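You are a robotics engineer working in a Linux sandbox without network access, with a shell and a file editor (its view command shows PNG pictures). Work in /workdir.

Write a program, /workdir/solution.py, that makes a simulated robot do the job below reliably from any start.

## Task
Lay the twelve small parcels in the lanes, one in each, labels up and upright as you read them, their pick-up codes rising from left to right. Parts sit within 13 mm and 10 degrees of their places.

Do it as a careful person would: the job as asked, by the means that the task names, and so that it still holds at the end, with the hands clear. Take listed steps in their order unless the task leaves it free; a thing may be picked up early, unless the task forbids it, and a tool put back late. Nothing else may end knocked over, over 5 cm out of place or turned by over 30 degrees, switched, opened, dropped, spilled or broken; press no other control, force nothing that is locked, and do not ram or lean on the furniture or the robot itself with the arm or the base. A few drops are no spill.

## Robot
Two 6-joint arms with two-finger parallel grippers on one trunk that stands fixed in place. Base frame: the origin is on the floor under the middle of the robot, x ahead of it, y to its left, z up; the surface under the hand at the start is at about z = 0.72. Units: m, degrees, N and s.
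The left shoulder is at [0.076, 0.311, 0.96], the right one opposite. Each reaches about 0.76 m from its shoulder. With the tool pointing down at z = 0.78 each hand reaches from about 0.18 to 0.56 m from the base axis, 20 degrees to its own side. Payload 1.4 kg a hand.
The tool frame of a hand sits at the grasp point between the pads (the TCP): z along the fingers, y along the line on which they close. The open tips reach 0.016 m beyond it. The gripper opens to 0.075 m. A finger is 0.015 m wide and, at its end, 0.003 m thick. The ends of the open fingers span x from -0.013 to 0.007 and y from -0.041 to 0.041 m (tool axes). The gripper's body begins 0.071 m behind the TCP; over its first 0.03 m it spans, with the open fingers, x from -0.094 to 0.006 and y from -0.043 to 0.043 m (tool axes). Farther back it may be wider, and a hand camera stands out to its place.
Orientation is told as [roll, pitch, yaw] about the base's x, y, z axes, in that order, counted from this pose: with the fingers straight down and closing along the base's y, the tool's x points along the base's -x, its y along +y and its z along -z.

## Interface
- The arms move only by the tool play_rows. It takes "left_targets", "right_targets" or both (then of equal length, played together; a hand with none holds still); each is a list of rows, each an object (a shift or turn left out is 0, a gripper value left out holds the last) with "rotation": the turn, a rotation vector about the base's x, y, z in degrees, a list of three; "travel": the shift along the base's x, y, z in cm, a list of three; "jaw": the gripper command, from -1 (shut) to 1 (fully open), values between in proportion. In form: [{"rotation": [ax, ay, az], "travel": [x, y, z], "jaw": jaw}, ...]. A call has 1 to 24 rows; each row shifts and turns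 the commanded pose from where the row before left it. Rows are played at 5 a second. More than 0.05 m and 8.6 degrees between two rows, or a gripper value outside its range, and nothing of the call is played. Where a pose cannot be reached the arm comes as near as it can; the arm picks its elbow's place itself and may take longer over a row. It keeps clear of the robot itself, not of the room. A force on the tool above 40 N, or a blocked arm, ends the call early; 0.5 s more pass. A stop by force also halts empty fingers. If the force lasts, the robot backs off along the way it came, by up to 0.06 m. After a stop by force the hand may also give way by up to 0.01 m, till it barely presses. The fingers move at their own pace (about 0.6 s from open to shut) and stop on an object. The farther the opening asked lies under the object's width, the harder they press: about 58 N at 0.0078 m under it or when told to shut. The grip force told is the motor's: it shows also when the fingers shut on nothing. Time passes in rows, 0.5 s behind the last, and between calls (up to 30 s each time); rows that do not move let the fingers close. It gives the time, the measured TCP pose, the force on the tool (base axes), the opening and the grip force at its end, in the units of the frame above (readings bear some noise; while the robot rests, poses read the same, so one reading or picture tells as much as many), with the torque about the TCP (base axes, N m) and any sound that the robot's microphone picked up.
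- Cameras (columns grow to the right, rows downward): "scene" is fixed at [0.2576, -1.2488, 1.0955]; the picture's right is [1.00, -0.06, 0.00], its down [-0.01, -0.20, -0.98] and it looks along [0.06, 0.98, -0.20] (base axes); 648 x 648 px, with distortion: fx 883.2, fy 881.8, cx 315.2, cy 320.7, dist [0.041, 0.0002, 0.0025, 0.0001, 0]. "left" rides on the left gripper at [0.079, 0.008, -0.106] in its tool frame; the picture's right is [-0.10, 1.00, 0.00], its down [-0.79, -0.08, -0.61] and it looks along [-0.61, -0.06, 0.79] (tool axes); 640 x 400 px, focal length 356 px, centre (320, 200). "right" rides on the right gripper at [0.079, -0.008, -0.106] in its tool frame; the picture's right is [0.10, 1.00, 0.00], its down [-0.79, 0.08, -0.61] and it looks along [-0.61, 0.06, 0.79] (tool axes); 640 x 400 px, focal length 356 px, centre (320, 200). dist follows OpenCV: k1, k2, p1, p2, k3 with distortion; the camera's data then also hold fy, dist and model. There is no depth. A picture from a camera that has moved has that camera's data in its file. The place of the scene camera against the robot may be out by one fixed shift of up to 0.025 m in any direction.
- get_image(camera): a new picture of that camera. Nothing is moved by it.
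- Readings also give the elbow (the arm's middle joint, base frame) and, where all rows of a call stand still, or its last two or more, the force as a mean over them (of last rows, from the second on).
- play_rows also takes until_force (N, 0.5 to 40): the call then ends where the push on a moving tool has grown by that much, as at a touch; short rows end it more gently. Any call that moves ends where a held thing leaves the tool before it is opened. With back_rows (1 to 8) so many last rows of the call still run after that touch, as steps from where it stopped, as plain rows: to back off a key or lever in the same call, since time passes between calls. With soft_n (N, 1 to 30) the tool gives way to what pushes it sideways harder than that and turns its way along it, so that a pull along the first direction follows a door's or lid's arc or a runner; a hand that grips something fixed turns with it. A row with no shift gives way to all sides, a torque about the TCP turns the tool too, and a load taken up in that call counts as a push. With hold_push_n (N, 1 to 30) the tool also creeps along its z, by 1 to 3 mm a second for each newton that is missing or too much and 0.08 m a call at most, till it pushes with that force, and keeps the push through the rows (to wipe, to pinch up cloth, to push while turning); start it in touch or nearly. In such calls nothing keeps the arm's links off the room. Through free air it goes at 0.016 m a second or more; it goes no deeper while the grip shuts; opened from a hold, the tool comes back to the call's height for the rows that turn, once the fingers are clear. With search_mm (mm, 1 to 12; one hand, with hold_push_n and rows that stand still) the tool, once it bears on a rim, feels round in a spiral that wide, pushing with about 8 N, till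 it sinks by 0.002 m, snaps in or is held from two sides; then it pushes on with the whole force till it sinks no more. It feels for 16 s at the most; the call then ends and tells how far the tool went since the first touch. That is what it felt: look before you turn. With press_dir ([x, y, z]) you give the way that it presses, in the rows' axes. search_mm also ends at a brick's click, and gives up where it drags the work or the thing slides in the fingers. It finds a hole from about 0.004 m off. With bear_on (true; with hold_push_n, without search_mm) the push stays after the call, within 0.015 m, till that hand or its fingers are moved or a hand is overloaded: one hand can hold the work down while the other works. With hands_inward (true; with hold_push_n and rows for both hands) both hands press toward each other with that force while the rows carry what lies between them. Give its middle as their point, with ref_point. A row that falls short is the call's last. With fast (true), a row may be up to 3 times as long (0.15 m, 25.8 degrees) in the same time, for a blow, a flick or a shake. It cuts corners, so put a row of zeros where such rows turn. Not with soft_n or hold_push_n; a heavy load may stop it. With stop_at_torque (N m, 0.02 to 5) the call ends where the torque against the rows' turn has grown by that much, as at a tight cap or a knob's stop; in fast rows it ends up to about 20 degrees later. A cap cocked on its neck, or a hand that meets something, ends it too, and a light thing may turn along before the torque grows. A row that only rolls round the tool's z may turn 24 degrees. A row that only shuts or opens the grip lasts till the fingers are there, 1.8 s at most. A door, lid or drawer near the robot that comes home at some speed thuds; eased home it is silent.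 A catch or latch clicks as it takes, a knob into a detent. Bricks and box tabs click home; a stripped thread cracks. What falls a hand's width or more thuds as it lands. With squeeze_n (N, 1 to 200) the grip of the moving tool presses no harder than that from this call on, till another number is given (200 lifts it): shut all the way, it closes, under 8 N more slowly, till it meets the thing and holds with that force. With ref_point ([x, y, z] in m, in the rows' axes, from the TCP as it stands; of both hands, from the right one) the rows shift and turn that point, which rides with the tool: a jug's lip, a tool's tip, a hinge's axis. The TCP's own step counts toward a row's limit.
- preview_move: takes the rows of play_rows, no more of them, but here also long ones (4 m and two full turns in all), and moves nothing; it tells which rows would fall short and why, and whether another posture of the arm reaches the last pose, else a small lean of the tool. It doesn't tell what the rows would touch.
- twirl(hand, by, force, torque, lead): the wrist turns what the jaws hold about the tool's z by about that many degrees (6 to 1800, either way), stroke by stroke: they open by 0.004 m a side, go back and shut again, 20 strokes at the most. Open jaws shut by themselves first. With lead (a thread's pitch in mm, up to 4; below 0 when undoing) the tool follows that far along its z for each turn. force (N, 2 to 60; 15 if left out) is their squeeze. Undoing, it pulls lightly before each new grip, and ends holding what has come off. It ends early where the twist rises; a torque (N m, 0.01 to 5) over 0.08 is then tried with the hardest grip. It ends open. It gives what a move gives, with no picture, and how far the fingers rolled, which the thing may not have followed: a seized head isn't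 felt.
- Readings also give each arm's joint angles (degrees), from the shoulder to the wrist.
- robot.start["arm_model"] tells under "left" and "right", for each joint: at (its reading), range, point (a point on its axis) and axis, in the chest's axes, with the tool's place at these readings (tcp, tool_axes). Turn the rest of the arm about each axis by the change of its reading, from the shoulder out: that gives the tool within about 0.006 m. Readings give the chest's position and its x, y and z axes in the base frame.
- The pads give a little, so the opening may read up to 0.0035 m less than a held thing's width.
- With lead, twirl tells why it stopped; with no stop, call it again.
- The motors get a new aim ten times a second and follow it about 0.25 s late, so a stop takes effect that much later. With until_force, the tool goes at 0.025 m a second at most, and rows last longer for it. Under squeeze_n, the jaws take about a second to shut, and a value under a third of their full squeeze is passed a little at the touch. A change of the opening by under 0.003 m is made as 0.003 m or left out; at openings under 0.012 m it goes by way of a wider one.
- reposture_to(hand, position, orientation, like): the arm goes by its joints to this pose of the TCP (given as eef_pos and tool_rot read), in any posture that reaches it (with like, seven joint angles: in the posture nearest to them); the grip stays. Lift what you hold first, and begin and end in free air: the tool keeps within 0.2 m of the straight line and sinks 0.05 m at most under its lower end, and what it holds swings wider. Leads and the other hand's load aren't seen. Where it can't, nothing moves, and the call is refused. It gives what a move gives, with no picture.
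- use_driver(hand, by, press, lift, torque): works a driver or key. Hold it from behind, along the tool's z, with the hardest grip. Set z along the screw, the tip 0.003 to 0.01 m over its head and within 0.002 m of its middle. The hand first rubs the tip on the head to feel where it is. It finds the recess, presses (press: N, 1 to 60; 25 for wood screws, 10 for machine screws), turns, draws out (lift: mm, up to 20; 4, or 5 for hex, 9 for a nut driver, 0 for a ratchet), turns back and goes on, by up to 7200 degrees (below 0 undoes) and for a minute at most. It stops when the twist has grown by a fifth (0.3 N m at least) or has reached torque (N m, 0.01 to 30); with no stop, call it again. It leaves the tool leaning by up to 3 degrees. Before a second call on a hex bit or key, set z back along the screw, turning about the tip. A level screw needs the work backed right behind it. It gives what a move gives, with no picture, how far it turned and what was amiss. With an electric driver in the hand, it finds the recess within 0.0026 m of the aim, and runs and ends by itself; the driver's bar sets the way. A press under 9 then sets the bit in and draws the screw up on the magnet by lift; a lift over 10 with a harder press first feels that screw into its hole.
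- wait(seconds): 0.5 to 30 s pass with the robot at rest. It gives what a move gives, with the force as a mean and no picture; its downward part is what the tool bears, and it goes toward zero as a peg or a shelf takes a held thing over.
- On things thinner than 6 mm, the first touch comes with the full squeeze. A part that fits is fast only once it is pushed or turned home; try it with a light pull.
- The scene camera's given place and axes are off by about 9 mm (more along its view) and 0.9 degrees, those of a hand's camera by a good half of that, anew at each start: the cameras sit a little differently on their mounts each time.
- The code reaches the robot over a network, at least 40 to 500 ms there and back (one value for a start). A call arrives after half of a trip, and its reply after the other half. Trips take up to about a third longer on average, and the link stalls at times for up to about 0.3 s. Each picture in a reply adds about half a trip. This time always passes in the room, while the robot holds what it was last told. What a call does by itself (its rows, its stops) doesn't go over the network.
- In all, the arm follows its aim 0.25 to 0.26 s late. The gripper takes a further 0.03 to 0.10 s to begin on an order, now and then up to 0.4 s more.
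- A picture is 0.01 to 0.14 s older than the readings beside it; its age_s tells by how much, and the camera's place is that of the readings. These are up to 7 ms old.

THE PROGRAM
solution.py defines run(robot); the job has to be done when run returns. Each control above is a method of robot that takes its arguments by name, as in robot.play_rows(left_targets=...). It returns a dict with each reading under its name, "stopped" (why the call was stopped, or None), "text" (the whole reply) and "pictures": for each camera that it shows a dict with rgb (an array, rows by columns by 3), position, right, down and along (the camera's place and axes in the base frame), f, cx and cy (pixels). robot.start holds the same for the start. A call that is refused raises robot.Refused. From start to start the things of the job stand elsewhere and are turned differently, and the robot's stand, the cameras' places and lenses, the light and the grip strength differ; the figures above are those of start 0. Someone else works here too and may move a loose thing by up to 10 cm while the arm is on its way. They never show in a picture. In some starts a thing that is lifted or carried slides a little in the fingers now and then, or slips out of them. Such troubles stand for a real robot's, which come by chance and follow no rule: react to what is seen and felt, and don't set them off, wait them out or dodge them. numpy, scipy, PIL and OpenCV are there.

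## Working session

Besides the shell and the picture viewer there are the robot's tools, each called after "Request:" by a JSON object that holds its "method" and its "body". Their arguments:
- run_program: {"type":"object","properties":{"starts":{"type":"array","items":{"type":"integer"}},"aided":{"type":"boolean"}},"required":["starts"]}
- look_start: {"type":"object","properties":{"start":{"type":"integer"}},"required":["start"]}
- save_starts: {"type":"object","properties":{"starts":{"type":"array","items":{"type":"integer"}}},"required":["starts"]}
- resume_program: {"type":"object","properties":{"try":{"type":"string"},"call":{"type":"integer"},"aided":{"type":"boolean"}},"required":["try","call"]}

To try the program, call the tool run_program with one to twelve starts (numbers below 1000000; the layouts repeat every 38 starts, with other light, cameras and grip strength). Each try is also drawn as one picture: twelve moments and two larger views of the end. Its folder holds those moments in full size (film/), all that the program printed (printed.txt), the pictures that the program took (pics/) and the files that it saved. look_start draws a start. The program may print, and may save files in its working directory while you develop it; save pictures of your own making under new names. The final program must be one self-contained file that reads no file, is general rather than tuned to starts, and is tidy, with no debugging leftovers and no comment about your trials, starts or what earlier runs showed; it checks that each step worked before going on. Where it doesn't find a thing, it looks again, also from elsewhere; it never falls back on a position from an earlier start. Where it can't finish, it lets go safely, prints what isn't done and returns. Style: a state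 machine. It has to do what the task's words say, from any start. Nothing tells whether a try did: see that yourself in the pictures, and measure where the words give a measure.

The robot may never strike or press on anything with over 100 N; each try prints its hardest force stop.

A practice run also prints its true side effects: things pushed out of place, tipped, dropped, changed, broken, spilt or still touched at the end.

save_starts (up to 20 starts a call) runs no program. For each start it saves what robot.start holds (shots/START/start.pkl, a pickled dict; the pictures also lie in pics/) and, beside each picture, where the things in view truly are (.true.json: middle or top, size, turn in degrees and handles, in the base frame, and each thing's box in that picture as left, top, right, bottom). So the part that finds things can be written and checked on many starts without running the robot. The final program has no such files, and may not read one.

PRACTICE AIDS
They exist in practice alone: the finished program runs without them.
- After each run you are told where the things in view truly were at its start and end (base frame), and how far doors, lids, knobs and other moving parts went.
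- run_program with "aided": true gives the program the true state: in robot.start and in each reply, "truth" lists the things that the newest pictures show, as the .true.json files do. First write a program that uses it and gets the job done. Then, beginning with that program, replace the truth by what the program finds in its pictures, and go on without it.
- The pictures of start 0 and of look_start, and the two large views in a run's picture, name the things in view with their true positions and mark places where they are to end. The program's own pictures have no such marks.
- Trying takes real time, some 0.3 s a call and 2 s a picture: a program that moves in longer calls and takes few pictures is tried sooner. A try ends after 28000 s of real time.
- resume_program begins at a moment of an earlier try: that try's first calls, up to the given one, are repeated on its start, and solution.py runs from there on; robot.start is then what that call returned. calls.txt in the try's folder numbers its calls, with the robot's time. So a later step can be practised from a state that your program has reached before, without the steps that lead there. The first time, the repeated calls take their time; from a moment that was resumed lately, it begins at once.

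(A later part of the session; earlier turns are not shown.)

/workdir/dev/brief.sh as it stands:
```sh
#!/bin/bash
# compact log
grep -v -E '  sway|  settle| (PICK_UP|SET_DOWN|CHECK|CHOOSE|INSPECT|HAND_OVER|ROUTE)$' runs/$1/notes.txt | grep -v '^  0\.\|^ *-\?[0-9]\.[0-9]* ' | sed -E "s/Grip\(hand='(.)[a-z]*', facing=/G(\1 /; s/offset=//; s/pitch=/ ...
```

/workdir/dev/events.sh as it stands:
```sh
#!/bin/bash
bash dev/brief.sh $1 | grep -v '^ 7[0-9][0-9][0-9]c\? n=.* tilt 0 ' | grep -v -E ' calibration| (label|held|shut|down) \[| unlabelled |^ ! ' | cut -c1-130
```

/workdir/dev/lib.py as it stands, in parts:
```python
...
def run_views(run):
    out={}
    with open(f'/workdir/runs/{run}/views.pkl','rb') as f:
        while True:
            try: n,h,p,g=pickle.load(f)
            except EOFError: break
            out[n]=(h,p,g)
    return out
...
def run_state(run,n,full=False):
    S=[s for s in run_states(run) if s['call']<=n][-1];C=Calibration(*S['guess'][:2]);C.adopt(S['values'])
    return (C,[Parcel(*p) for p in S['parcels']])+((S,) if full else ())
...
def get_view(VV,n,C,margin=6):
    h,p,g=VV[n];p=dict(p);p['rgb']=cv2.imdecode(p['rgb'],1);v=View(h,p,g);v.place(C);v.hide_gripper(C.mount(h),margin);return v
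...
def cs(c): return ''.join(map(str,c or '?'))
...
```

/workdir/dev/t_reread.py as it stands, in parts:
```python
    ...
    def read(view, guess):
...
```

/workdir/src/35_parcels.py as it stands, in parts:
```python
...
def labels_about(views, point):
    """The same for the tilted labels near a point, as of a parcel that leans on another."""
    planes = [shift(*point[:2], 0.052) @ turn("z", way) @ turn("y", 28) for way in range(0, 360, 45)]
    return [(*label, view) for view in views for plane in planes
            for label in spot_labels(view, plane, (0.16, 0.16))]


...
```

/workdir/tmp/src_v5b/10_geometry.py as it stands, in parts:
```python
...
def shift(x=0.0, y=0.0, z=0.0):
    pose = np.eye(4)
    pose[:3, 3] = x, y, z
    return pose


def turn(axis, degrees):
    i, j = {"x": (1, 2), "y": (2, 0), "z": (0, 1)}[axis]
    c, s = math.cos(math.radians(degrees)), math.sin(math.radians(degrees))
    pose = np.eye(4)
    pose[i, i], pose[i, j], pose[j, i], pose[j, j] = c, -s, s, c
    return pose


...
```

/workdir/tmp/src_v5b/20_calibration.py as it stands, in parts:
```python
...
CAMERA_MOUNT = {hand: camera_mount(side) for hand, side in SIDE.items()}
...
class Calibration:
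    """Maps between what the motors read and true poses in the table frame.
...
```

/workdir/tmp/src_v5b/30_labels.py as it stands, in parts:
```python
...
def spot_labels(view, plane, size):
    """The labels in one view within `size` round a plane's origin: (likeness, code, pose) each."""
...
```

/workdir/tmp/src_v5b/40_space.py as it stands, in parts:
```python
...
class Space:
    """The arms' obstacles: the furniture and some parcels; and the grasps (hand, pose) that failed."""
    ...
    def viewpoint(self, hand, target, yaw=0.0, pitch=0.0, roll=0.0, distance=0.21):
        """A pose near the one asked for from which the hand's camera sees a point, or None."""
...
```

```bash
cd /workdir && bash dev/events.sh 021_start111 | cut -c1-150 | head -190
```

```text
 0 0 0.0 ORIENT
 3 6 2.0 SURVEY
 57 310 99.2 parcels 12 
 ?c n=0 [-189.4 208.3 15.1] yaw 158.8 tilt 180 [113.3 51.1 30.3]
 ?c n=0 [-183.7 -97.4 21.8] yaw 2.5 tilt 180 [116.6 48.4 43.6]
 57 311 99.2 LIFT_OUT
 64 338 136.5 clasped t: 136.5
left_eef_pos: [0.4693, -0.068, 0.789]
left_tool_rot: [-15.5, -47.3, 16.2]
left_contact_force: [-2.7, 8.7, 5.5]
left_wrist_torque: [0.02, 0.02, -0.02]
left_finger_gap: 0.0
left_gripper_force: 36.3
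left_joint angles: [48.2, 48.4, 0.0, 91.4, 0.2, 121.5, 45.8]
left_elbow: [0.2049, 0.138, 1.135]
right_eef_pos: [0.467, -0.17, 0.787]
right_tool_rot: [6.3, -49.1, -7.3]
right_contact_force: [-1.3, -7.8, 4.6]
right_wrist_torque: [-0.01, -0.02, -0.02]
right_finger_gap: 0.0
right_gripper_force: 35.3
right_joint angles: [21.9, 28.3, 0.0, 133.4, -29.2, 105.7, 19.4]
right_elbow: [0.195, -0.246, 1.1919]
left joints allow a turn about the tool's z of: [170.0, -70.0]
right joints allow a turn about the tool's z of: [90.0, -140.0]
chest position: [-0.0001, 0.0003, 0.9601]
chest axes: [[1.0, 0.0, 0.0002], [0.0, 1.0, 0.0], [-0.0002, 0.0, 1.0]]
 65 341 138.5 parted [([-101.9, -7.3, 11.8, 1. , -0.5, 0.4]), array([-99.9, 10.3, 22.2, -0.4, -1.2, -0.7])] t: 138.5
left_eef_pos: [0.4549, -0.0625, 0.7771]
left_tool_rot: [-21.6, -44.1, 16.6]
left_contact_force: [0.1, -0.2, -0.2]
left_wrist_torque: [0.0, 0.02, 0.04]
left_finger_gap: 0.0
left_gripper_force: 36.5
left_joint angles: [46.9, 45.9, 0.0, 100.4, -9.1, 114.5, 44.9]
left_elbow: [0.2028, 0.1468, 1.144]
right_eef_pos: [0.4593, -0.1735, 0.7816]
right_tool_rot: [13.3, -47.0, -7.3]
right_contact_force: [0.5, -0.2, 0.7]
right_wrist_torque: [-0.03, -0.03, -0.03]
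right_finger_gap: 0.0
right_gripper_force: 35.7
right_joint angles: [18.0, 27.9, 0.0, 136.5, -32.5, 95.5, 17.0]
right_elbow: [0.1969, -0.2561, 1.193]
left joints allow a turn about the tool's z of: [170.0, -70.0]
right joints allow a turn about the tool's z of: [100.0, -140.0]
chest position: [0.0001, 0.0003, 0.9601]
chest axes: [[1.0, 0.0, 0.0], [0.0, 1.0, 0.0], [0.0, 0.0, 1.0]]
 65 341 138.5 SURVEY
 119 482 229.0 parcels 12 
 ?c n=0 [-189.3 208.1 15. ] yaw 158.7 tilt 180 [113.1 51.3 30. ]
 ?c n=0 [-183.7 -96.9 21.1] yaw 2.3 tilt 180 [117.1 49.4 42.1]
 119 483 229.0 move 7021 [-0.034 -0.161 0.037] -94 G(l 0, 0.0, -26, roll=0) (([-0.004, 0.18 , 0.012]), 0)
 126 509 258.6 STOP stopped in row 6 (left hand): the held thing left the tool; the commanded pose is now the measured one
 126 509 258.6 RECOVER
 127 512 263.4 SURVEY
 181 661 351.3 parcels 12 
 ?c n=0 [-189.3 208.1 15. ] yaw 158.7 tilt 180 [113.6 51.4 29.9]
 ?c n=0 [-183.9 -97.6 22.1] yaw 2.2 tilt 180 [116.5 47.9 44.2]
 181 663 351.3 move 7021 [-0.033 -0.167 0.037] -91 G(l 0, 0.0, -26, roll=0) (([-0.004, 0.18 , 0.012]), 0)
 196 697 397.9 SURVEY
 250 836 485.8 parcels 12 
 ?c n=0 [-189.3 208. 14.9] yaw 158.7 tilt 180 [113.5 51.5 29.7]
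 ?c n=0 [-183.9 -97.6 22.2] yaw 2.1 tilt 180 [116.4 47.8 44.3]
 250 838 485.8 move None [-0.189 0.208 0.015] 159 G(l 180, 0.025, 0, roll=0) False
 252 852 506.0 box [96.5 99.8] [-0.2 0.4 -0. -0. 0. -0.2]
 260 874 525.4 read [((0.93), 7102, ([ 32.8, 0.3, 0.1, -1.6, 0.6, 179.9]))]
 260 874 525.4 grasp [5. 2.6 0.8 0.3 0.6 1. ] -0.0252
 263 882 532.4 taken [ 1. -0.6 -1.6 0.2 0.1 0.1] 0.0517 0.0517
 266 893 540.8 onward 2.5564 [-0.225 0.192 0. ] 75.0
 273 910 553.7 move None [-0.184 -0.098 0.022] 2 G(l 0, 0.025, 0, roll=0) False
 277 922 566.4 box [93.4 99.9] [-2.4 0.6 -0. 0. 0. -0.8]
 285 944 584.9 read [((0.92), 7208, ([-33.1, -0.6, 0.8, 0.2, 0.2, 0.2]))]
 285 944 584.9 grasp [ 2.9 -4. 1.5 0.2 0.4 0.2] -0.0267
 288 952 592.0 taken [-0. 0.9 -1.3 0.2 0.3 0.2] 0.0497 0.0497
 291 963 600.4 onward 0.6683 [-0.004 -0.108 0.012] 0.0
 292 968 605.2 STOP stopped in row 14 (right hand): the held thing left the tool; the commanded pose is now the measured one
 292 968 605.2 RECOVER
 293 971 609.0 SURVEY
 347 1136 710.0 parcels 12 
 ?c n=0 [ -2.1 -27.6 42.5] yaw 165.4 tilt 180 [114.7 41.9 45.1]
 347 1138 710.0 move None [-0.002 -0.028 0.043] 165 G(l 180, 0.0, -10, roll=0) (([-0.145, 0.192, 0. ]), 75)
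 349 1148 723.9 box [98.3 96.8] [-0.1 -1.3 -0. 0. 0. -2.2]
 360 1168 743.3 box [72.6 96.9] [-8.8 -0.2 -0. 0. -0. 0.5]
 360 1168 743.3 SURVEY
 409 1285 821.9 parcels 12 
 ?c n=0 [-144.2 190. 24.2] yaw 73.9 tilt 180 [117.6 39.7 48.3]
 409 1286 821.9 move None [-0.144 0.19 0.024] 74 G(l 0, 0.025, 0, roll=0) False
 411 1297 837.3 box [77.2 99.9] [ 1.1 -0.2 -0. 0. 0. -2.5]
 419 1312 852.8 read []
 419 1312 852.8 grasp [-4. 2.8 -0.4 0.5 0.4 0.4] -0.0333
 424 1323 862.3 taken [ 0.4 0. -0.5 0.2 -0. 0. ] 0.0497 0.0418
 427 1331 869.4 onward 2.195 [-0.225 -0.48 0. ] -90.0
 432 1342 880.5 SURVEY
 476 1410 927.1 parcels 12 
 476 1413 927.1 move 7102 [-0.224 0.193 0.016] 76 G(l 0, 0.0, -10, roll=0) (([-0.004, 0.108, 0.012]), 0)
 478 1423 949.6 label False
 493 1445 973.5 move 7146 [-0. 0.325 0.027] 0 G(l 0, 0.0, -18, roll=0) (([-0.004, -0.036, 0.012]), 0)
 507 1468 997.5 move 7021 [-0.005 0.18 0.03 ] 0 G(l 0, 0.0, -10, roll=0) (([-0.004, 0.324, 0.012]), 0)
 520 1488 1019.4 move 7304 [-0.001 0.035 0.026] 0 G(r 0, 0.0, -26, roll=0) (([-0.004, -0.252, 0.012]), 0)
 538 1514 1052.0 move 7120 [-0.166 0.432 0.018] -63 G(l 0, 0.0, -10, roll=0) (([-0.004, 0.036, 0.012]), 0)
 554 1542 1082.6 move 7340 [-0.17 -0.272 0.016] -176 G(r 180, 0.0, 0, roll=0) (([-0.145, -0.288, 0. ]), 75)
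 568 1570 1111.8 move 7340 [-0.146 -0.288 0.016] 75 G(r 0, 0.0, -10, roll=0) (([-0.004, -0.324, 0.012]), 0)
 576 1585 1131.2 STOP stopped in row 8 (right hand): the held thing left the tool; the commanded pose is now the measured one
 576 1585 1131.2 RECOVER
 577 1587 1133.9 SURVEY
 626 1682 1200.8 parcels 12 
 7340c n=4 [ -87.5 -302.9 35.3] yaw 28.6 tilt 21 [116. 52.7 32.4]
 626 1683 1200.8 move 7340 [-0.087 -0.303 0.035] 29 G(r 0, -0.025, -10, roll=0) (([-0.004, -0.324, 0.012]), 0)
 632 1696 1223.3 STOP stopped in row 6 (right hand): the held thing left the tool; the commanded pose is now the measured one
 632 1696 1223.3 RECOVER
 633 1698 1226.1 SURVEY
 679 1764 1271.0 parcels 12 
 7340c n=3 [-100.6 -307.1 33.4] yaw 32.7 tilt 18 [116. 52.7 32.4]
 679 1766 1271.0 move 7340 [-0.101 -0.307 0.033] 33 G(r 0, -0.025, -10, roll=0) (([-0.004, -0.324, 0.012]), 0)
 692 1791 1307.7 SURVEY
 736 1857 1353.2 parcels 12 
 736 1860 1353.2 move 7208 [-0.227 -0.481 0.021] 90 G(r 0, 0.0, 12, roll=0) (([-0.165, -0.48 , 0. ]), -15)
 749 1891 1393.5 move 7208 [-0.166 -0.479 0.02 ] -15 G(r 0, 0.0, -10, roll=0) (([-0.004, -0.108, 0.012]), 0)
 762 1912 1416.7 move 7053 [-0.195 -0.379 0.02 ] -17 G(r 0, 0.0, 12, roll=0) (([-0.165, -0.312, 0. ]), -75)
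 775 1933 1441.4 move 7053 [-0.165 -0.312 0.02 ] -75 G(l 0, 0.0, -34, roll=0) (([-0.004, 0.18 , 0.012]), 0)
 784 1949 1465.5 STOP stopped in row 9 (left hand): the held thing left the tool; the commanded pose is now the measured one
 784 1949 1465.5 RECOVER
 785 1952 1469.5 SURVEY
 834 2080 1553.0 parcels 11 
 883 2273 1654.9 parcels 12 
 ? n=0 [ -87.7 -106. 20.3] yaw 3.8 tilt 180 [115.2 52. 40.7]
 883 2275 1654.9 move None [-0.088 -0.106 0.02 ] 4 G(l 180, 0.025, 12, roll=0) False
 886 2307 1687.8 box [15.2 33.1] [-1.5 0.5 -0. 0. -0. 4. ]
 888 2311 1690.1 box [50.1 62.2] [-2.5 -2.9 -0. 0. -0. 0.7]
 891 2319 1696.2 RECOVER
 892 2322 1698.3 STOP the left hand fell short
 892 2322 1698.3 RECOVER
 895 2333 1706.7 SURVEY
 944 2515 1789.7 parcels 12 
 ? n=0 [-111.6 -145.9 19.6] yaw 84.8 tilt 180 [112.1 52. 39.2]
 944 2517 1789.7 move None [-0.112 -0.146 0.02 ] 85 G(r 0, 0.0, -18, roll=0) (([-0.165, -0.288, 0. ]), 30)
 946 2540 1810.2 box [34.7 3.7] [ 1.4 3.6 -0. 0. -0. 3.2]
 948 2545 1812.9 box [48.5 33.3] [ 2.5 0.2 -0. 0. 0. -2.3]
 950 2552 1818.0 RECOVER
 953 2562 1825.2 SURVEY
1002 2752 1908.7 parcels 12 
 ? n=0 [-113.8 -145.8 19.3] yaw 83.8 tilt 180 [113.1 52.2 38.6]
1002 2754 1908.7 move 7012 [-0.189 -0.177 0.015] 1 G(r 0, 0.0, 12, roll=0) (([-0.225, -0.144, 0. ]), -75)
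1016 2820 1948.0 SURVEY
1067 3001 2033.4 parcels 12 
 ? n=0 [ -98.4 -138.9 18.1] yaw 88.7 tilt 180 [111.4 50.5 36.2]
1067 3003 2033.4 move 7208 [-0.003 -0.108 0.032] 0 G(r 0, 0.0, -10, roll=0) (([-0.145, -0.288, 0. ]), 75)
1080 3057 2070.2 SURVEY
1129 3269 2153.4 parcels 12 
 ? n=0 [ -99. -140.8 18.4] yaw 89.2 tilt 180 [109.9 50.3 36.8]
1129 3272 2153.4 move None [-0.099 -0.141 0.018] 89 G(l 180, 0.0, 0, roll=16) (([-0.145, 0.192, 0. ]), 90)
1131 3302 2171.3 box [33.7 0. ] [-0. -4.9 -0. 0. 0. -0.3]
1133 3307 2173.5 box [78.8 0. ] [-0. -4.3 -0. 0. 0. -0.4]
1147 3365 2197.3 box [56.6 0. ] [ 0. 0.3 0. 0. 0. -1.8]
1149 3372 2199.6 box [88. 98.5] [-0.9 0.4 -0. 0. 0. -2.7]
1149 3372 2199.6 SURVEY
1193 3508 2245.9 parcels 12 
1193 3510 2245.9 move 7208 [-0.148 -0.29 0.02 ] 75 G(r 0, 0.0, -10, roll=0) (([-0.004, -0.108, 0.012]), 0)
1208 3603 2288.3 move 7053 [-0.145 0.188 0.02 ] -87 G(l 0, 0.0, -10, roll=0) (([-0.004, 0.18 , 0.012]), 0)
1224 3676 2318.7 move 7012 [-0.228 -0.145 0.016] -74 G(l 0, 0.0, -10, roll=0) (([-0.004, 0.396, 0.012]), 0)
1237 3733 2344.2 move 7280 [-0.192 0.307 0.018] 0 G(l 0, 0.0, 12, roll=0) (([-0.185, -0.144, 0. ]), 45)
1250 3794 2369.6 move 7280 [-0.186 -0.144 0.018] 44 G(r 0, 0.0, -10, roll=0) (([-0.004, -0.18 , 0.012]), 0)
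1264 3858 2397.4 move 7035 [-0.179 0.078 0.013] 161 G(l 180, 0.0, 0, roll=0) (([-0.145, 0.144, 0. ]), -90)
1278 3916 2427.1 move 7035 [-0.145 0.144 0.014] -91 G(l 0, 0.0, -10, roll=0) (([-0.004, 0.252, 0.012]), 0)
1293 3985 2456.4 move 7415 [-0.189 -0.018 0.019] -4 G(l 0, 0.0, 12, roll=0) (([-0.185, -0.024, 0. ]), 45)
1307 4043 2483.0 move 7415 [-0.184 -0.024 0.019] 45 G(r 0, 0.0, -10, roll=0) (([-0.004, -0.396, 0.012]), 0)
1321 4102 2512.3 SURVEY
1365 4214 2557.5 parcels 12 
```

```bash
cd /workdir && export OMP_NUM_THREADS=1 && awk '($1>=883 && $1<=895) || ($1>=944 && $1<=953) || ($1=="!" && $2>=883 && $2<=953)' runs/021_start111/notes.txt | grep -v -E 'unlabelled|sway' | cut -c1-220; cat dev/show.py; python dev/show.py 021_start111 886 888 946 948 1131 1133
```

```text
 883 2273 1654.9 parcels 12 
 883 2273 1654.9 CHOOSE
 883 2275 1654.9 move None [-0.088 -0.106  0.02 ] 4 Grip(hand='left', facing=180, offset=0.025, pitch=12, roll=0) False
 883 2275 1654.9 INSPECT
 886 2307 1687.8 box [15.2 33.1] [-1.5  0.5 -0.   0.  -0.   4. ]
 888 2311 1690.1 box [50.1 62.2] [-2.5 -2.9 -0.   0.  -0.   0.7]
 888 2311 1690.1 PICK_UP
 889 2314 1692.4   settle [-1.9  1.6  6.2  0.3  0.7  0.1] 94.8049 [0.3, 0.0, -0.1]
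 890 2316 1693.6   settle [-2.1  1.6  4.5  0.4  0.5  0.2] 94.7086 [-1.0, 0.5, 1.4]
 891 2319 1696.2 RECOVER
 892 2322 1698.3 STOP the left hand fell short
 892 2322 1698.3 RECOVER
 895 2333 1706.7 SURVEY
 944 2515 1789.7 parcels 12 
 944 2515 1789.7 CHOOSE
 944 2517 1789.7 move None [-0.112 -0.146  0.02 ] 85 Grip(hand='right', facing=0, offset=0.0, pitch=-18, roll=0) (array([-0.165, -0.288,  0.   ]), 30)
 944 2517 1789.7 INSPECT
 946 2540 1810.2 box [34.7  3.7] [ 1.4  3.6 -0.   0.  -0.   3.2]
 948 2545 1812.9 box [48.5 33.3] [ 2.5  0.2 -0.   0.   0.  -2.3]
 948 2545 1812.9 PICK_UP
 949 2548 1815.4   settle [ 1.  -0.7  1.2 -0.2  0.3 -0.1] 114.8627 [0.1, 0.4, 0.6]
 950 2552 1818.0 RECOVER
 953 2562 1825.2 SURVEY
exec(open('/workdir/dev/lib.py').read())
run=sys.argv[1];VV=run_views(run);ims=[]
for n in map(int,sys.argv[2:]):
    n=min(k for k in VV if k>=n);C,P=run_state(run,n-1);v=get_view(VV,n,C,6);im=overlay(v,P);cv2.putText(im,'%d gap %.1f'%(n,v.gap*1e3),(5,390),0,.7,(255,255,0),2);ims.append(im)
    h=v.pose@inverse(C.mount(v.hand));print(n,v.hand,h[:3,3]*1e3,v.joints)
sheet(ims,2)
886 left [-112.77 -109.62   74.43] [ -60.13   41.64   93.48   35.67   10.23 -114.27]
888 left [-118.08  -97.78  185.7 ] [ -61.53   29.14   88.48   52.55   15.32 -113.26]
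946 right [-110.91 -146.3    72.  ] [ 33.78  27.17 114.95  24.96  14.09  53.76]
948 right [-122.43 -165.79  191.98] [38.37 22.2  92.96 63.68  0.58 50.65]
1131 left [ -98.02 -141.03   73.12] [-59.43  59.67  57.99  50.76  12.85 -30.  ]
1133 left [-108.19 -103.45  182.59] [-52.47  49.56  49.63  73.55  -3.85 -36.1 ]
```

View /workdir/tmp/a.png

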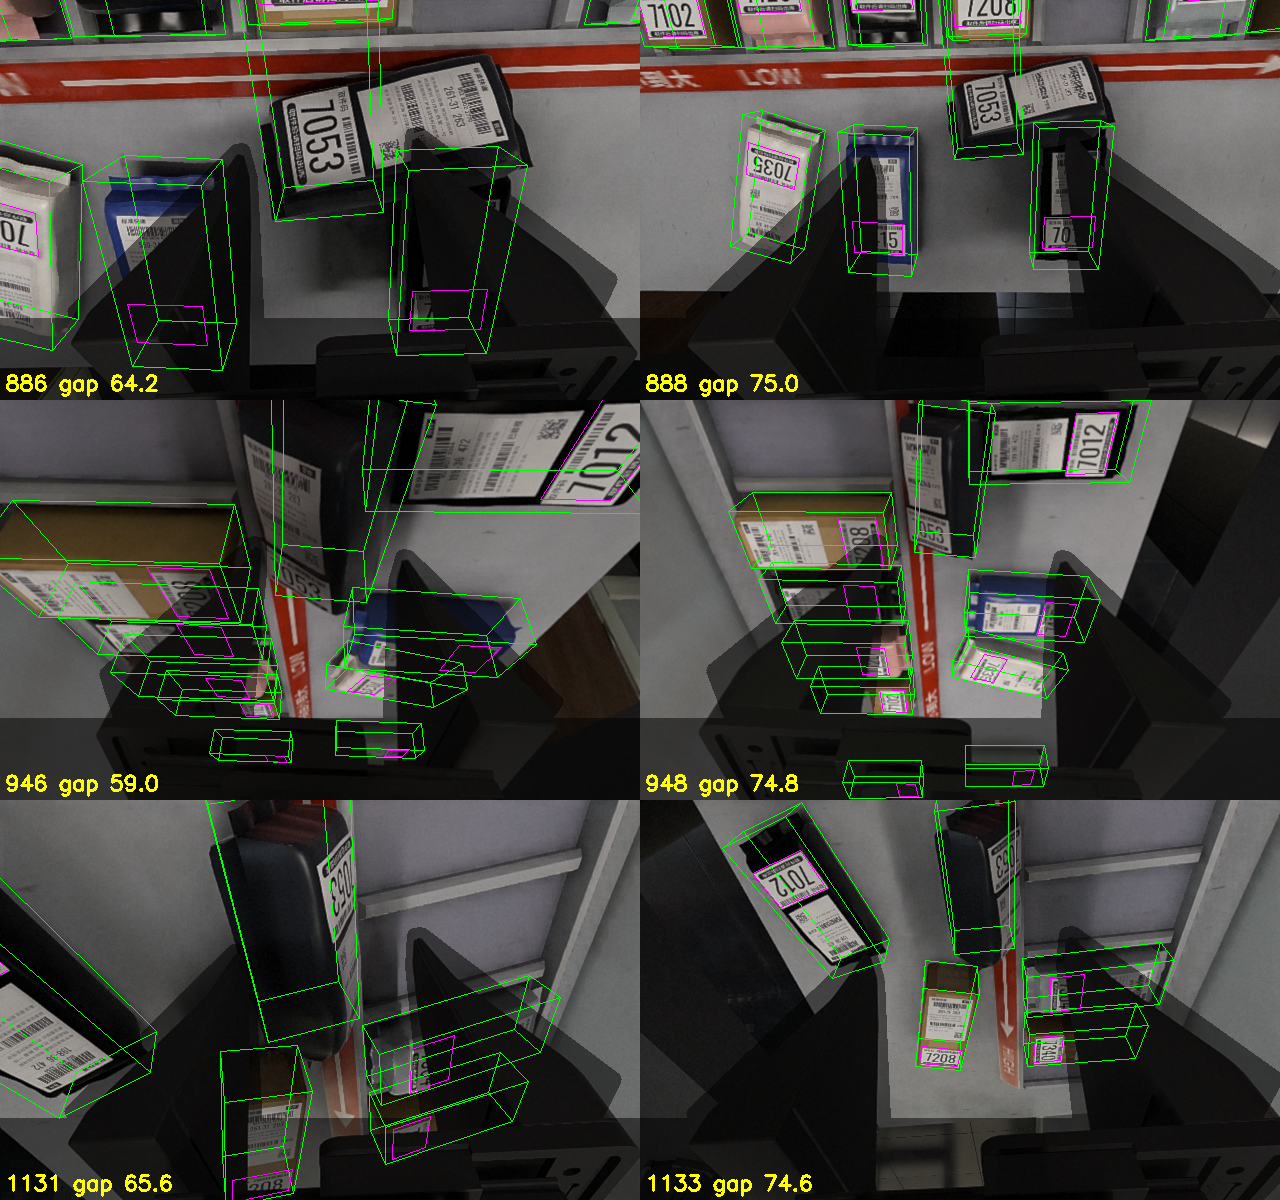

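```bash
cd /workdir && export OMP_NUM_THREADS=1 && sed -n 97,142p src/20_calibration.py && sed -n 60,170p src/30_labels.py && sed -n 193,260p src/30_labels.py
```

```text
class Calibration:
    """Maps between what the motors read and true poses in the table frame.

    Its values are the rack's x, y and turn before the robot and, for each arm,
    the shoulder's pose (6), five joint zeros, the sag of two wrist joints and
    the camera's seat on its mount (6).
    """

    ARM_GUESS = np.r_[np.zeros(4), -0.5, 0.0, 1.1, -0.5, np.zeros(3), -1.2, -0.8, np.zeros(6)]
    ARM_SPREAD = np.r_[[0.01] * 3, [1.5] * 3, 0.7, 0.7, 2.5, 2.5, 4.0, 0.5, 0.7,
                       0.004, 0.004, 0.006, [0.5] * 3]
    VIEW_SPREAD = np.r_[[0.0004] * 3, [0.08] * 3]

    def __init__(self, rack_x=0.0, rack_y=0.0):
        self.guess = np.r_[rack_x, rack_y, 0.0, self.ARM_GUESS, self.ARM_GUESS]
        self.spread = np.r_[0.05, 0.08, 3.0, self.ARM_SPREAD, self.ARM_SPREAD]
        self.adopt(self.guess.copy())

    def adopt(self, values):
        self.values = values
        self.arm = dict(zip(SIDE, values[3:].reshape(2, -1)))
        self.base = turn("z", -values[2]) @ shift(-values[0], -values[1], -TABLE_HEIGHT)
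        self.shoulder = {hand: self.base @ SHOULDER[hand] @ nudge(self.arm[hand][:6]) for hand in SIDE}
        self.from_table = {hand: inverse(pose) for hand, pose in self.shoulder.items()}

    def mount(self, hand):
        return moved(CAMERA_MOUNT[hand], self.arm[hand][13:])

    def joint_error(self, hand, q):
        arm, pitch = self.arm[hand], np.radians(q[..., 1:4].sum(axis=-1) - 180)
        error = np.zeros_like(q) + np.r_[0.0, arm[6:11]]
        error[..., 3] += arm[11] * np.sin(pitch)
        error[..., 4] += arm[12] * np.sin(np.radians(q[..., 4])) * np.cos(pitch)
        return error

    def hand_pose(self, hand, q):
        return self.shoulder[hand] @ forward(q + self.joint_error(hand, q))

    def camera_pose(self, view):
        return moved(self.hand_pose(view.hand, view.joints) @ self.mount(view.hand), view.slack)

    def joints(self, hand, pose):
        """The readings of the joints at which the hand truly has this pose."""
        q = joints_for(self.from_table[hand] @ pose)
        return q - self.joint_error(hand, q - self.joint_error(hand, q))

@functools.cache
def label_print(code, step=PATCH_STEP):
    """The look of a label with these digits, or, for None, of any label."""
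    sheet = np.ones((LABEL_SIZE[1] * FINE, LABEL_SIZE[0] * FINE), np.float32)
    cv2.rectangle(sheet, *drawn([(-19.2, 13.2), (-9.2, 10.0)]), 0.6, -1)
    cv2.rectangle(sheet, *drawn([(-6.5, 13.3), (18.9, 9.9)]), 0.45, -1)
    cv2.line(sheet, *drawn([(-17.2, -11.2), (17.2, -11.2)]), 0.0, round(4.1 * FINE))
    cv2.rectangle(sheet, *drawn([(-16.0, -10.1), (16.0, -12.3)]), 0.5, -1)
    if code is None:
        cv2.rectangle(sheet, *drawn([(-15.5, 7.5), (15.5, -7.3)]), 0.6, -1)
    else:
        for digit, u in zip(code, digit_places(list(code))):
            draw_digit(sheet, digit, u)
    return standard(reduced(sheet, step, 0.8))


@functools.cache
def code_book():
    """All codes, and for each the ink of its digits at one point to the millimetre."""
    codes = np.array(list(itertools.product(range(10), repeat=CODE_LENGTH)))
    places = np.round(digit_places(codes) * 4).astype(int)
    ink = np.zeros((len(codes), DIGIT_ROWS.stop - DIGIT_ROWS.start, LABEL_SIZE[0]), np.float32)
    for digit, place in set(zip(codes.ravel(), places.ravel())):
        sheet = np.ones((LABEL_SIZE[1] * FINE, LABEL_SIZE[0] * FINE), np.float32)
        draw_digit(sheet, digit, place / 4)
        having = ((codes == digit) & (places == place)).any(axis=1)
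        ink[having] += reduced(sheet, 0.001, 0.8)[DIGIT_ROWS]
    ink = ink[:, :, 2:-2].reshape(len(codes), -1)
    ink -= ink.mean(axis=1, keepdims=True)
    return codes, ink / np.linalg.norm(ink, axis=1, keepdims=True)


PRINT_SCALE = 0.988  # of a real label against its drawing
LABEL_GRID = plane_grid(2 * LABEL_SIZE[0], 2 * LABEL_SIZE[1], PRINT_SCALE * PATCH_STEP)
VIEW_PLAY = 0.0010
LEAST_DETAIL = 1.7  # cosine of the slant over the distance, below which print is too coarse

# How far a label may be from a guess: when first found, when lying, between the fingers.
UNKNOWN = np.array([0.012, 0.012, 0.025, 12.0, 12.0, 10.0])
LYING = np.array([0.005, 0.005, 0.008, 4.0, 4.0, 8.0])
HELD = np.array([0.008, 0.001, 0.005, 1.0, 8.0, 1.5])


def unshaded(patch, step):
    """A patch's brightness as a share of the paper's white nearby, which shadows do not change."""
    patch = cv2.GaussianBlur(patch, (0, 0), 0.0004 / step)
    paper = cv2.morphologyEx(patch, cv2.MORPH_CLOSE, np.ones([round(0.006 / step) | 1] * 2))
    return patch / (cv2.GaussianBlur(paper, (0, 0), 0.0015 / step) + 5)


def label_patch(view, pose, detail=LEAST_DETAIL):
    """The label's area as a view shows it, or None if it is not plainly in view."""
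    eye = apply(inverse(pose), view.eye)
    if eye[2] < detail * (eye @ eye):
        return None
    patch = view.sample(view.grey, apply(pose, LABEL_GRID))
    return None if np.isnan(patch).any() else standard(unshaded(patch, PATCH_STEP))


def align_label(views, code, guess, spread=LYING, rounds=8):
    """Fits a label's pose to the views; returns it and each view's likeness, up to 1.

    The unknowns, each as a share of its spread, are the pose's offset from the guess
    and a small shift for each view, since no camera's pose is known exactly.
    """
    model, points = label_print(code), LABEL_GRID.reshape(-1, 3)
    offset, likeness = np.zeros(6 + 2 * len(views)), np.zeros(len(views))
    for _ in range(rounds):
        pose = guess @ nudge(offset[:6] * spread)
        normal, gradient = np.eye(len(offset)), offset.copy()
        for index, view in enumerate(views):
            own = np.r_[:6, 6 + 2 * index, 7 + 2 * index]
            patch = label_patch(view, pose @ shift(*offset[own[6:]] * VIEW_PLAY))
            likeness[index] = 0.0 if patch is None else (patch * model).mean()
            if likeness[index] <= 0:
                continue
            down, across = (slope.ravel() for slope in np.gradient(patch + model, 2 * PATCH_STEP))
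            sight = points - apply(inverse(pose), view.eye)
            deeper = (down * sight[:, 0] + across * sight[:, 1]) / sight[:, 2]
            by_shift = np.c_[-down, -across, deeper]
            by_pose = np.c_[by_shift, np.radians(np.cross(points, by_shift))]
            slope = np.c_[by_pose * spread, by_shift[:, :2] * VIEW_PLAY]
            weight = 0.02 * likeness[index] ** 2 / (1.05 - likeness[index])
            normal[np.ix_(own, own)] += weight * slope.T @ slope
            gradient[own] += weight * slope.T @ (patch - model).ravel()
        offset -= np.linalg.solve(normal, gradient)
    return pose, likeness


def read_label(view, guess):
    """Reads a label and fits its pose by turns; returns its likeness, its code and its pose."""
    codes, ink = code_book()
    best = 0.0, None, align_label([view], None, guess, UNKNOWN, 6)[0]
    for _ in range(4):
        patch, readings = label_patch(view, best[2]), [best]
        if patch is None:
            break
        digits = cv2.resize(patch, LABEL_SIZE, interpolation=cv2.INTER_AREA)[DIGIT_ROWS, 2:-2]
        for code in map(tuple, codes[np.argsort(-ink @ digits.ravel())[:2]].tolist()):
            pose, likeness = align_label([view], code, best[2], UNKNOWN, 5)
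            readings.append((likeness[0], code, pose))
        best = likest(readings)
        if best[0] < max(0.6, readings[0][0] + 0.003):
            break
    return best


def likest(readings):
    return max(readings, key=lambda reading: reading[0])



RECOGNISED = 0.74
DIGIT_GRID = plane_grid(*LABEL_SIZE, 0.001)[DIGIT_ROWS, 2:-2].reshape(-1, 3)
SEARCH_STEP = 0.0014


def spot_labels(view, plane, size):
    """The labels in one view within `size` round a plane's origin: (likeness, code, pose) each."""
    grid = plane_grid(round(size[1] / SEARCH_STEP), round(size[0] / SEARCH_STEP), SEARCH_STEP)
    plan = view.sample(cv2.GaussianBlur(view.grey, (0, 0), 0.6), apply(plane, grid))
    sight = apply(inverse(plane), view.eye) - grid
    plan[sight[..., 2] < LEAST_DETAIL * (sight ** 2).sum(axis=2)] = np.nan
    rows, columns = np.nonzero(~np.isnan(plan))
    if len(rows) < 2000:
        return []
    window = np.s_[rows.min():rows.max(), columns.min():columns.max()]
    matches = turned_matches(cv2.GaussianBlur(plan[window], (0, 0), 0.6),
                             label_print(None, SEARCH_STEP)[1:-1, 1:-1], 0.4)
    guesses = [plane @ shift(*grid[window][row, column]) @ turn("z", angle) @ shift(y=aside)
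               for row, column, angle in matches[:400] for aside in (-0.001, 0.001)]
    if not guesses:
        return []
    digits = view.sample(view.grey, np.array([apply(guess, DIGIT_GRID) for guess in guesses]))
    digits = np.nan_to_num([standard(row) for row in digits]) / math.sqrt(len(DIGIT_GRID))
    promise = (digits @ code_book()[1].T).max(axis=1)
    found = []
    for index in np.argsort(-promise)[:16]:
        if promise[index] > 0.5 and all(apart(guesses[index], pose)[0] > 0.03 for *_, pose in found):
            reading = read_label(view, guesses[index])
            if reading[0] > RECOGNISED:
                found.append(reading)
    return found


def fuse_label(views, first, code, pose):
    """Settles a label seen in one view with all others; returns its pose and the agreeing views."""
    sight = (pose[:3, 3] - first.eye) / (pose[2, 3] - first.eye[2])
    others = [view for view in views if view is not first and label_patch(view, pose) is not None]
    depths = [shift(*sight * rise) @ pose for rise in np.arange(-0.012, 0.0125, 0.0015)]
    best = max(depths, key=lambda guess: (align_label(others, code, guess, rounds=1)[1] ** 3).sum())
    best, likeness = align_label([first] + others, code, best)
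    agreeing = [view for view, like in zip([first] + others, likeness) if like > 0.6]
    return (align_label(agreeing, code, best)[0], agreeing) if len(agreeing) > 1 else (pose, [first])


def follow_label(view, code, guess):
    """Looks for a known label near a guess; returns its pose, or None."""
    grid = plane_grid(81, 71, 0.001)
    plan = unshaded(np.nan_to_num(view.sample(view.grey, apply(guess, grid))), 0.001)
    for row, column, angle in turned_matches(plan, label_print(code, 0.001), 0.4)[:3]:
        start = guess @ shift(*grid[row, column]) @ turn("z", angle)
        pose, likeness = align_label([view], code, start)
        if likeness[0] > RECOGNISED:
            return pose
    return None


def held_label(view, code, guess):
    """Looks for the label of a held parcel, which may have slid or tipped between the pads."""
    grid, matches = plane_grid(LABEL_SIZE[0] + 4, LABEL_SIZE[1] + 70, 0.001), []
    for tilt, rise in itertools.product(range(-28, 29, 4), np.arange(-0.018, 0.019, 0.003)):
        plane = guess @ shift(z=rise) @ turn("y", tilt)
        strip = unshaded(np.nan_to_num(view.sample(view.grey, apply(plane, grid))), 0.001)
        scores = cv2.matchTemplate(strip, label_print(code, 0.001), cv2.TM_CCOEFF_NORMED)
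        _, score, _, (column, row) = cv2.minMaxLoc(scores)
        matches.append((score, plane @ shift(0.001 * (35 - row), 0.001 * (2 - column))))
    pose, likeness = align_label([view], code, max(matches, key=lambda match: match[0])[1], HELD)
    return pose if likeness[0] > RECOGNISED else None
```

```bash
cd /workdir && export OMP_NUM_THREADS=1 && python - <<'E'
exec(open('/workdir/dev/lib.py').read())
run='021_start111';VV=run_views(run);tl=lambda p: math.degrees(math.acos(min(1,abs(p[2,2]))))
for ns in ([886,888],[946,948],[1131,1133],[n for n in VV if 834<n<=883],[n for n in VV if 895<n<=944]):
    C,P=run_state(run,ns[-1]+1);V=[get_view(VV,n,C) for n in ns];pt=[p for p in P if p.code is None][0].mark
    L=[l for l in labels_about(V,pt) if l[1]==(7,0,5,3)]
    print(ns[0],len(V),[(ns[V.index(l[3])],round(l[0],2),np.round(l[2][:3,3]*1e3).tolist(),np.round(l[2][:3,2],2).tolist()) for l in L])
for X in (.47,.57,.62):
  C=Calibration(X,0.05);sp=Space(C,[])
  for pt in ((-.2,.3,.03),(-.1,.3,.03),(0,.3,.04),(-.2,0.0,.03),(-.1,0.0,.03),(0,0.0,.04)):
    out=[]
    for hand,yaw,pitch,roll in (('left',-25,0,0),('left',90,0,18),('left',-90,0,-18),('left',90,0,0),('left',-90,0,0),('left',-150,0,0),('left',150,0,0),('right',150,0,0),('left',0,36,0)):
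        p=sp.viewpoint(hand,pt,yaw,pitch,roll,.21)
        if p is None: out.append('    -    ');continue
        d=(p@CAMERA_MOUNT[hand])[:3,3]-pt;out.append('%4d,%4d'%tuple(np.degrees(np.arctan(d[:2]/d[2]))))
    print(X,pt[:2],' | '.join(out))
E
```

```text
886 2 []
946 2 []
1131 2 []
837 30 []
898 30 []
0.47 (-0.2, 0.3)  -19,   9 |   18, -21 |   18,  21 |    0, -21 |    0,  21 |    3,  20 |    7,  -4 |   14, -56 |    8,   0
0.47 (-0.1, 0.3)  -19,   9 |   18, -21 |   17,  21 |    0, -21 |    0,  21 |    3,  20 |   12, -17 |   18, -62 |   -8,   0
0.47 (0, 0.3)  -30,  15 |   18,   6 |  -27,  44 |    9, -19 |    0,  21 |    3,  20 |   12, -17 |     -     |  -34,   0
0.47 (-0.2, 0.0)  -19,   9 |   17,  -9 |   18,  21 |   -9, -19 |    0,  21 |   23,  14 |   25,   9 |   23, -14 |    3,   0
0.47 (-0.1, 0.0)  -19,   9 |   17, -15 |   18,  27 |    0,  -3 |    0,  21 |   18,  10 |   14,   5 |   18, -10 |   -8,   0
0.47 (0, 0.0)  -30,  15 |     -     |  -27,  44 |  -15, -30 |    0,  21 |   18,  10 |     -     |   13,  -7 |  -27,   0
0.57 (-0.2, 0.3)  -19,   9 |   18, -21 |   18,  21 |    0, -21 |    0,  21 |    3,  20 |   12, -17 |   18, -62 |   -2,   0
0.57 (-0.1, 0.3)  -19,   9 |    2, -37 |   24,  12 |    0, -21 |    0,  21 |    3,  20 |   12, -17 |     -     |  -15,   0
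0.57 (0, 0.3)  -30,  15 |  -33, -50 |  -40,  55 |    9, -19 |    0,  21 |    3,  20 |    8, -12 |     -     |  -34,   0
0.57 (-0.2, 0.0)  -19,   9 |   17, -15 |   18,  27 |    0,  -3 |    0,  21 |   18,  10 |   14,   5 |   18, -10 |   -8,   0
0.57 (-0.1, 0.0)  -24,  12 |     -     |   29,  57 |    0, -15 |    0,  21 |   18,  10 |     -     |   18, -10 |  -27,   0
0.57 (0, 0.0)  -36,  18 |     -     |  -33,  50 |  -56, -51 |    0,  51 |    2,   1 |     -     |     -     |  -40,   0
0.62 (-0.2, 0.3)  -19,   9 |   18, -21 |   18,  21 |    0, -21 |    0,  21 |    3,  20 |   12, -17 |     -     |   -8,   0
0.62 (-0.1, 0.3)  -19,   9 |  -21, -40 |   16,  -3 |    0, -21 |    0,  21 |    3,  20 |   12, -17 |     -     |  -21,   0
0.62 (0, 0.3)  -36,  18 |  -48, -61 |     -     |  -33, -54 |    3,   8 |     -     |    1,  -2 |     -     |  -40,   0
0.62 (-0.2, 0.0)  -19,   9 |   17, -15 |   21,  39 |    0,  -8 |    0,  21 |   18,  10 |    8,   3 |   18, -10 |  -15,   0
0.62 (-0.1, 0.0)  -30,  15 |     -     |   -5,  53 |    0, -21 |    0,  33 |    7,   4 |     -     |   14, -56 |  -34,   0
0.62 (0, 0.0)  -48,  27 |     -     |  -40,  55 |     -     |  -33,  54 |     -     |     -     |     -     |     -    
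```

```bash
cd /workdir && export OMP_NUM_THREADS=1 && python - <<'E'
exec(open('/workdir/dev/lib.py').read())
run='021_start111';VV=run_views(run)
C,P=run_state(run,885);V=[get_view(VV,n,C) for n in (886,888)];pt=[p for p in P if p.code is None][0].mark;print(pt)
for z in (.03,.041,.052,.072):
  for tilt in (0,28,45):
    for way in ((0,) if tilt==0 else (-45,0,45)):
        pl=shift(*pt[:2],z)@turn('z',way)@turn('y',tilt)
        L=[(i,round(l[0],2),cs(l[1]),np.round(l[2][:3,3]*1e3).tolist(),np.round(l[2][:3,2],2).tolist()) for i,v in enumerate(V) for l in spot_labels(v,pl,(.16,.16)) if l[1]==(7,0,5,3)]
        if L: print(z,tilt,way,L)
E
```

```text
[-0.09 -0.11  0.04]
0.03 28 0 [(0, np.float64(0.88), '7053', [-104.0, -107.0, 45.0], [0.61, 0.17, 0.77]), (1, np.float64(0.9), '7053', [-104.0, -108.0, 45.0], [0.6, 0.16, 0.78])]
0.03 45 0 [(1, np.float64(0.9), '7053', [-104.0, -108.0, 45.0], [0.6, 0.16, 0.78])]
0.041 45 0 [(0, np.float64(0.88), '7053', [-104.0, -107.0, 45.0], [0.61, 0.17, 0.77]), (1, np.float64(0.9), '7053', [-104.0, -108.0, 45.0], [0.6, 0.16, 0.78])]
0.041 45 45 [(1, np.float64(0.9), '7053', [-104.0, -108.0, 45.0], [0.6, 0.16, 0.78])]
0.052 45 0 [(1, np.float64(0.9), '7053', [-104.0, -108.0, 45.0], [0.6, 0.16, 0.78])]
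```

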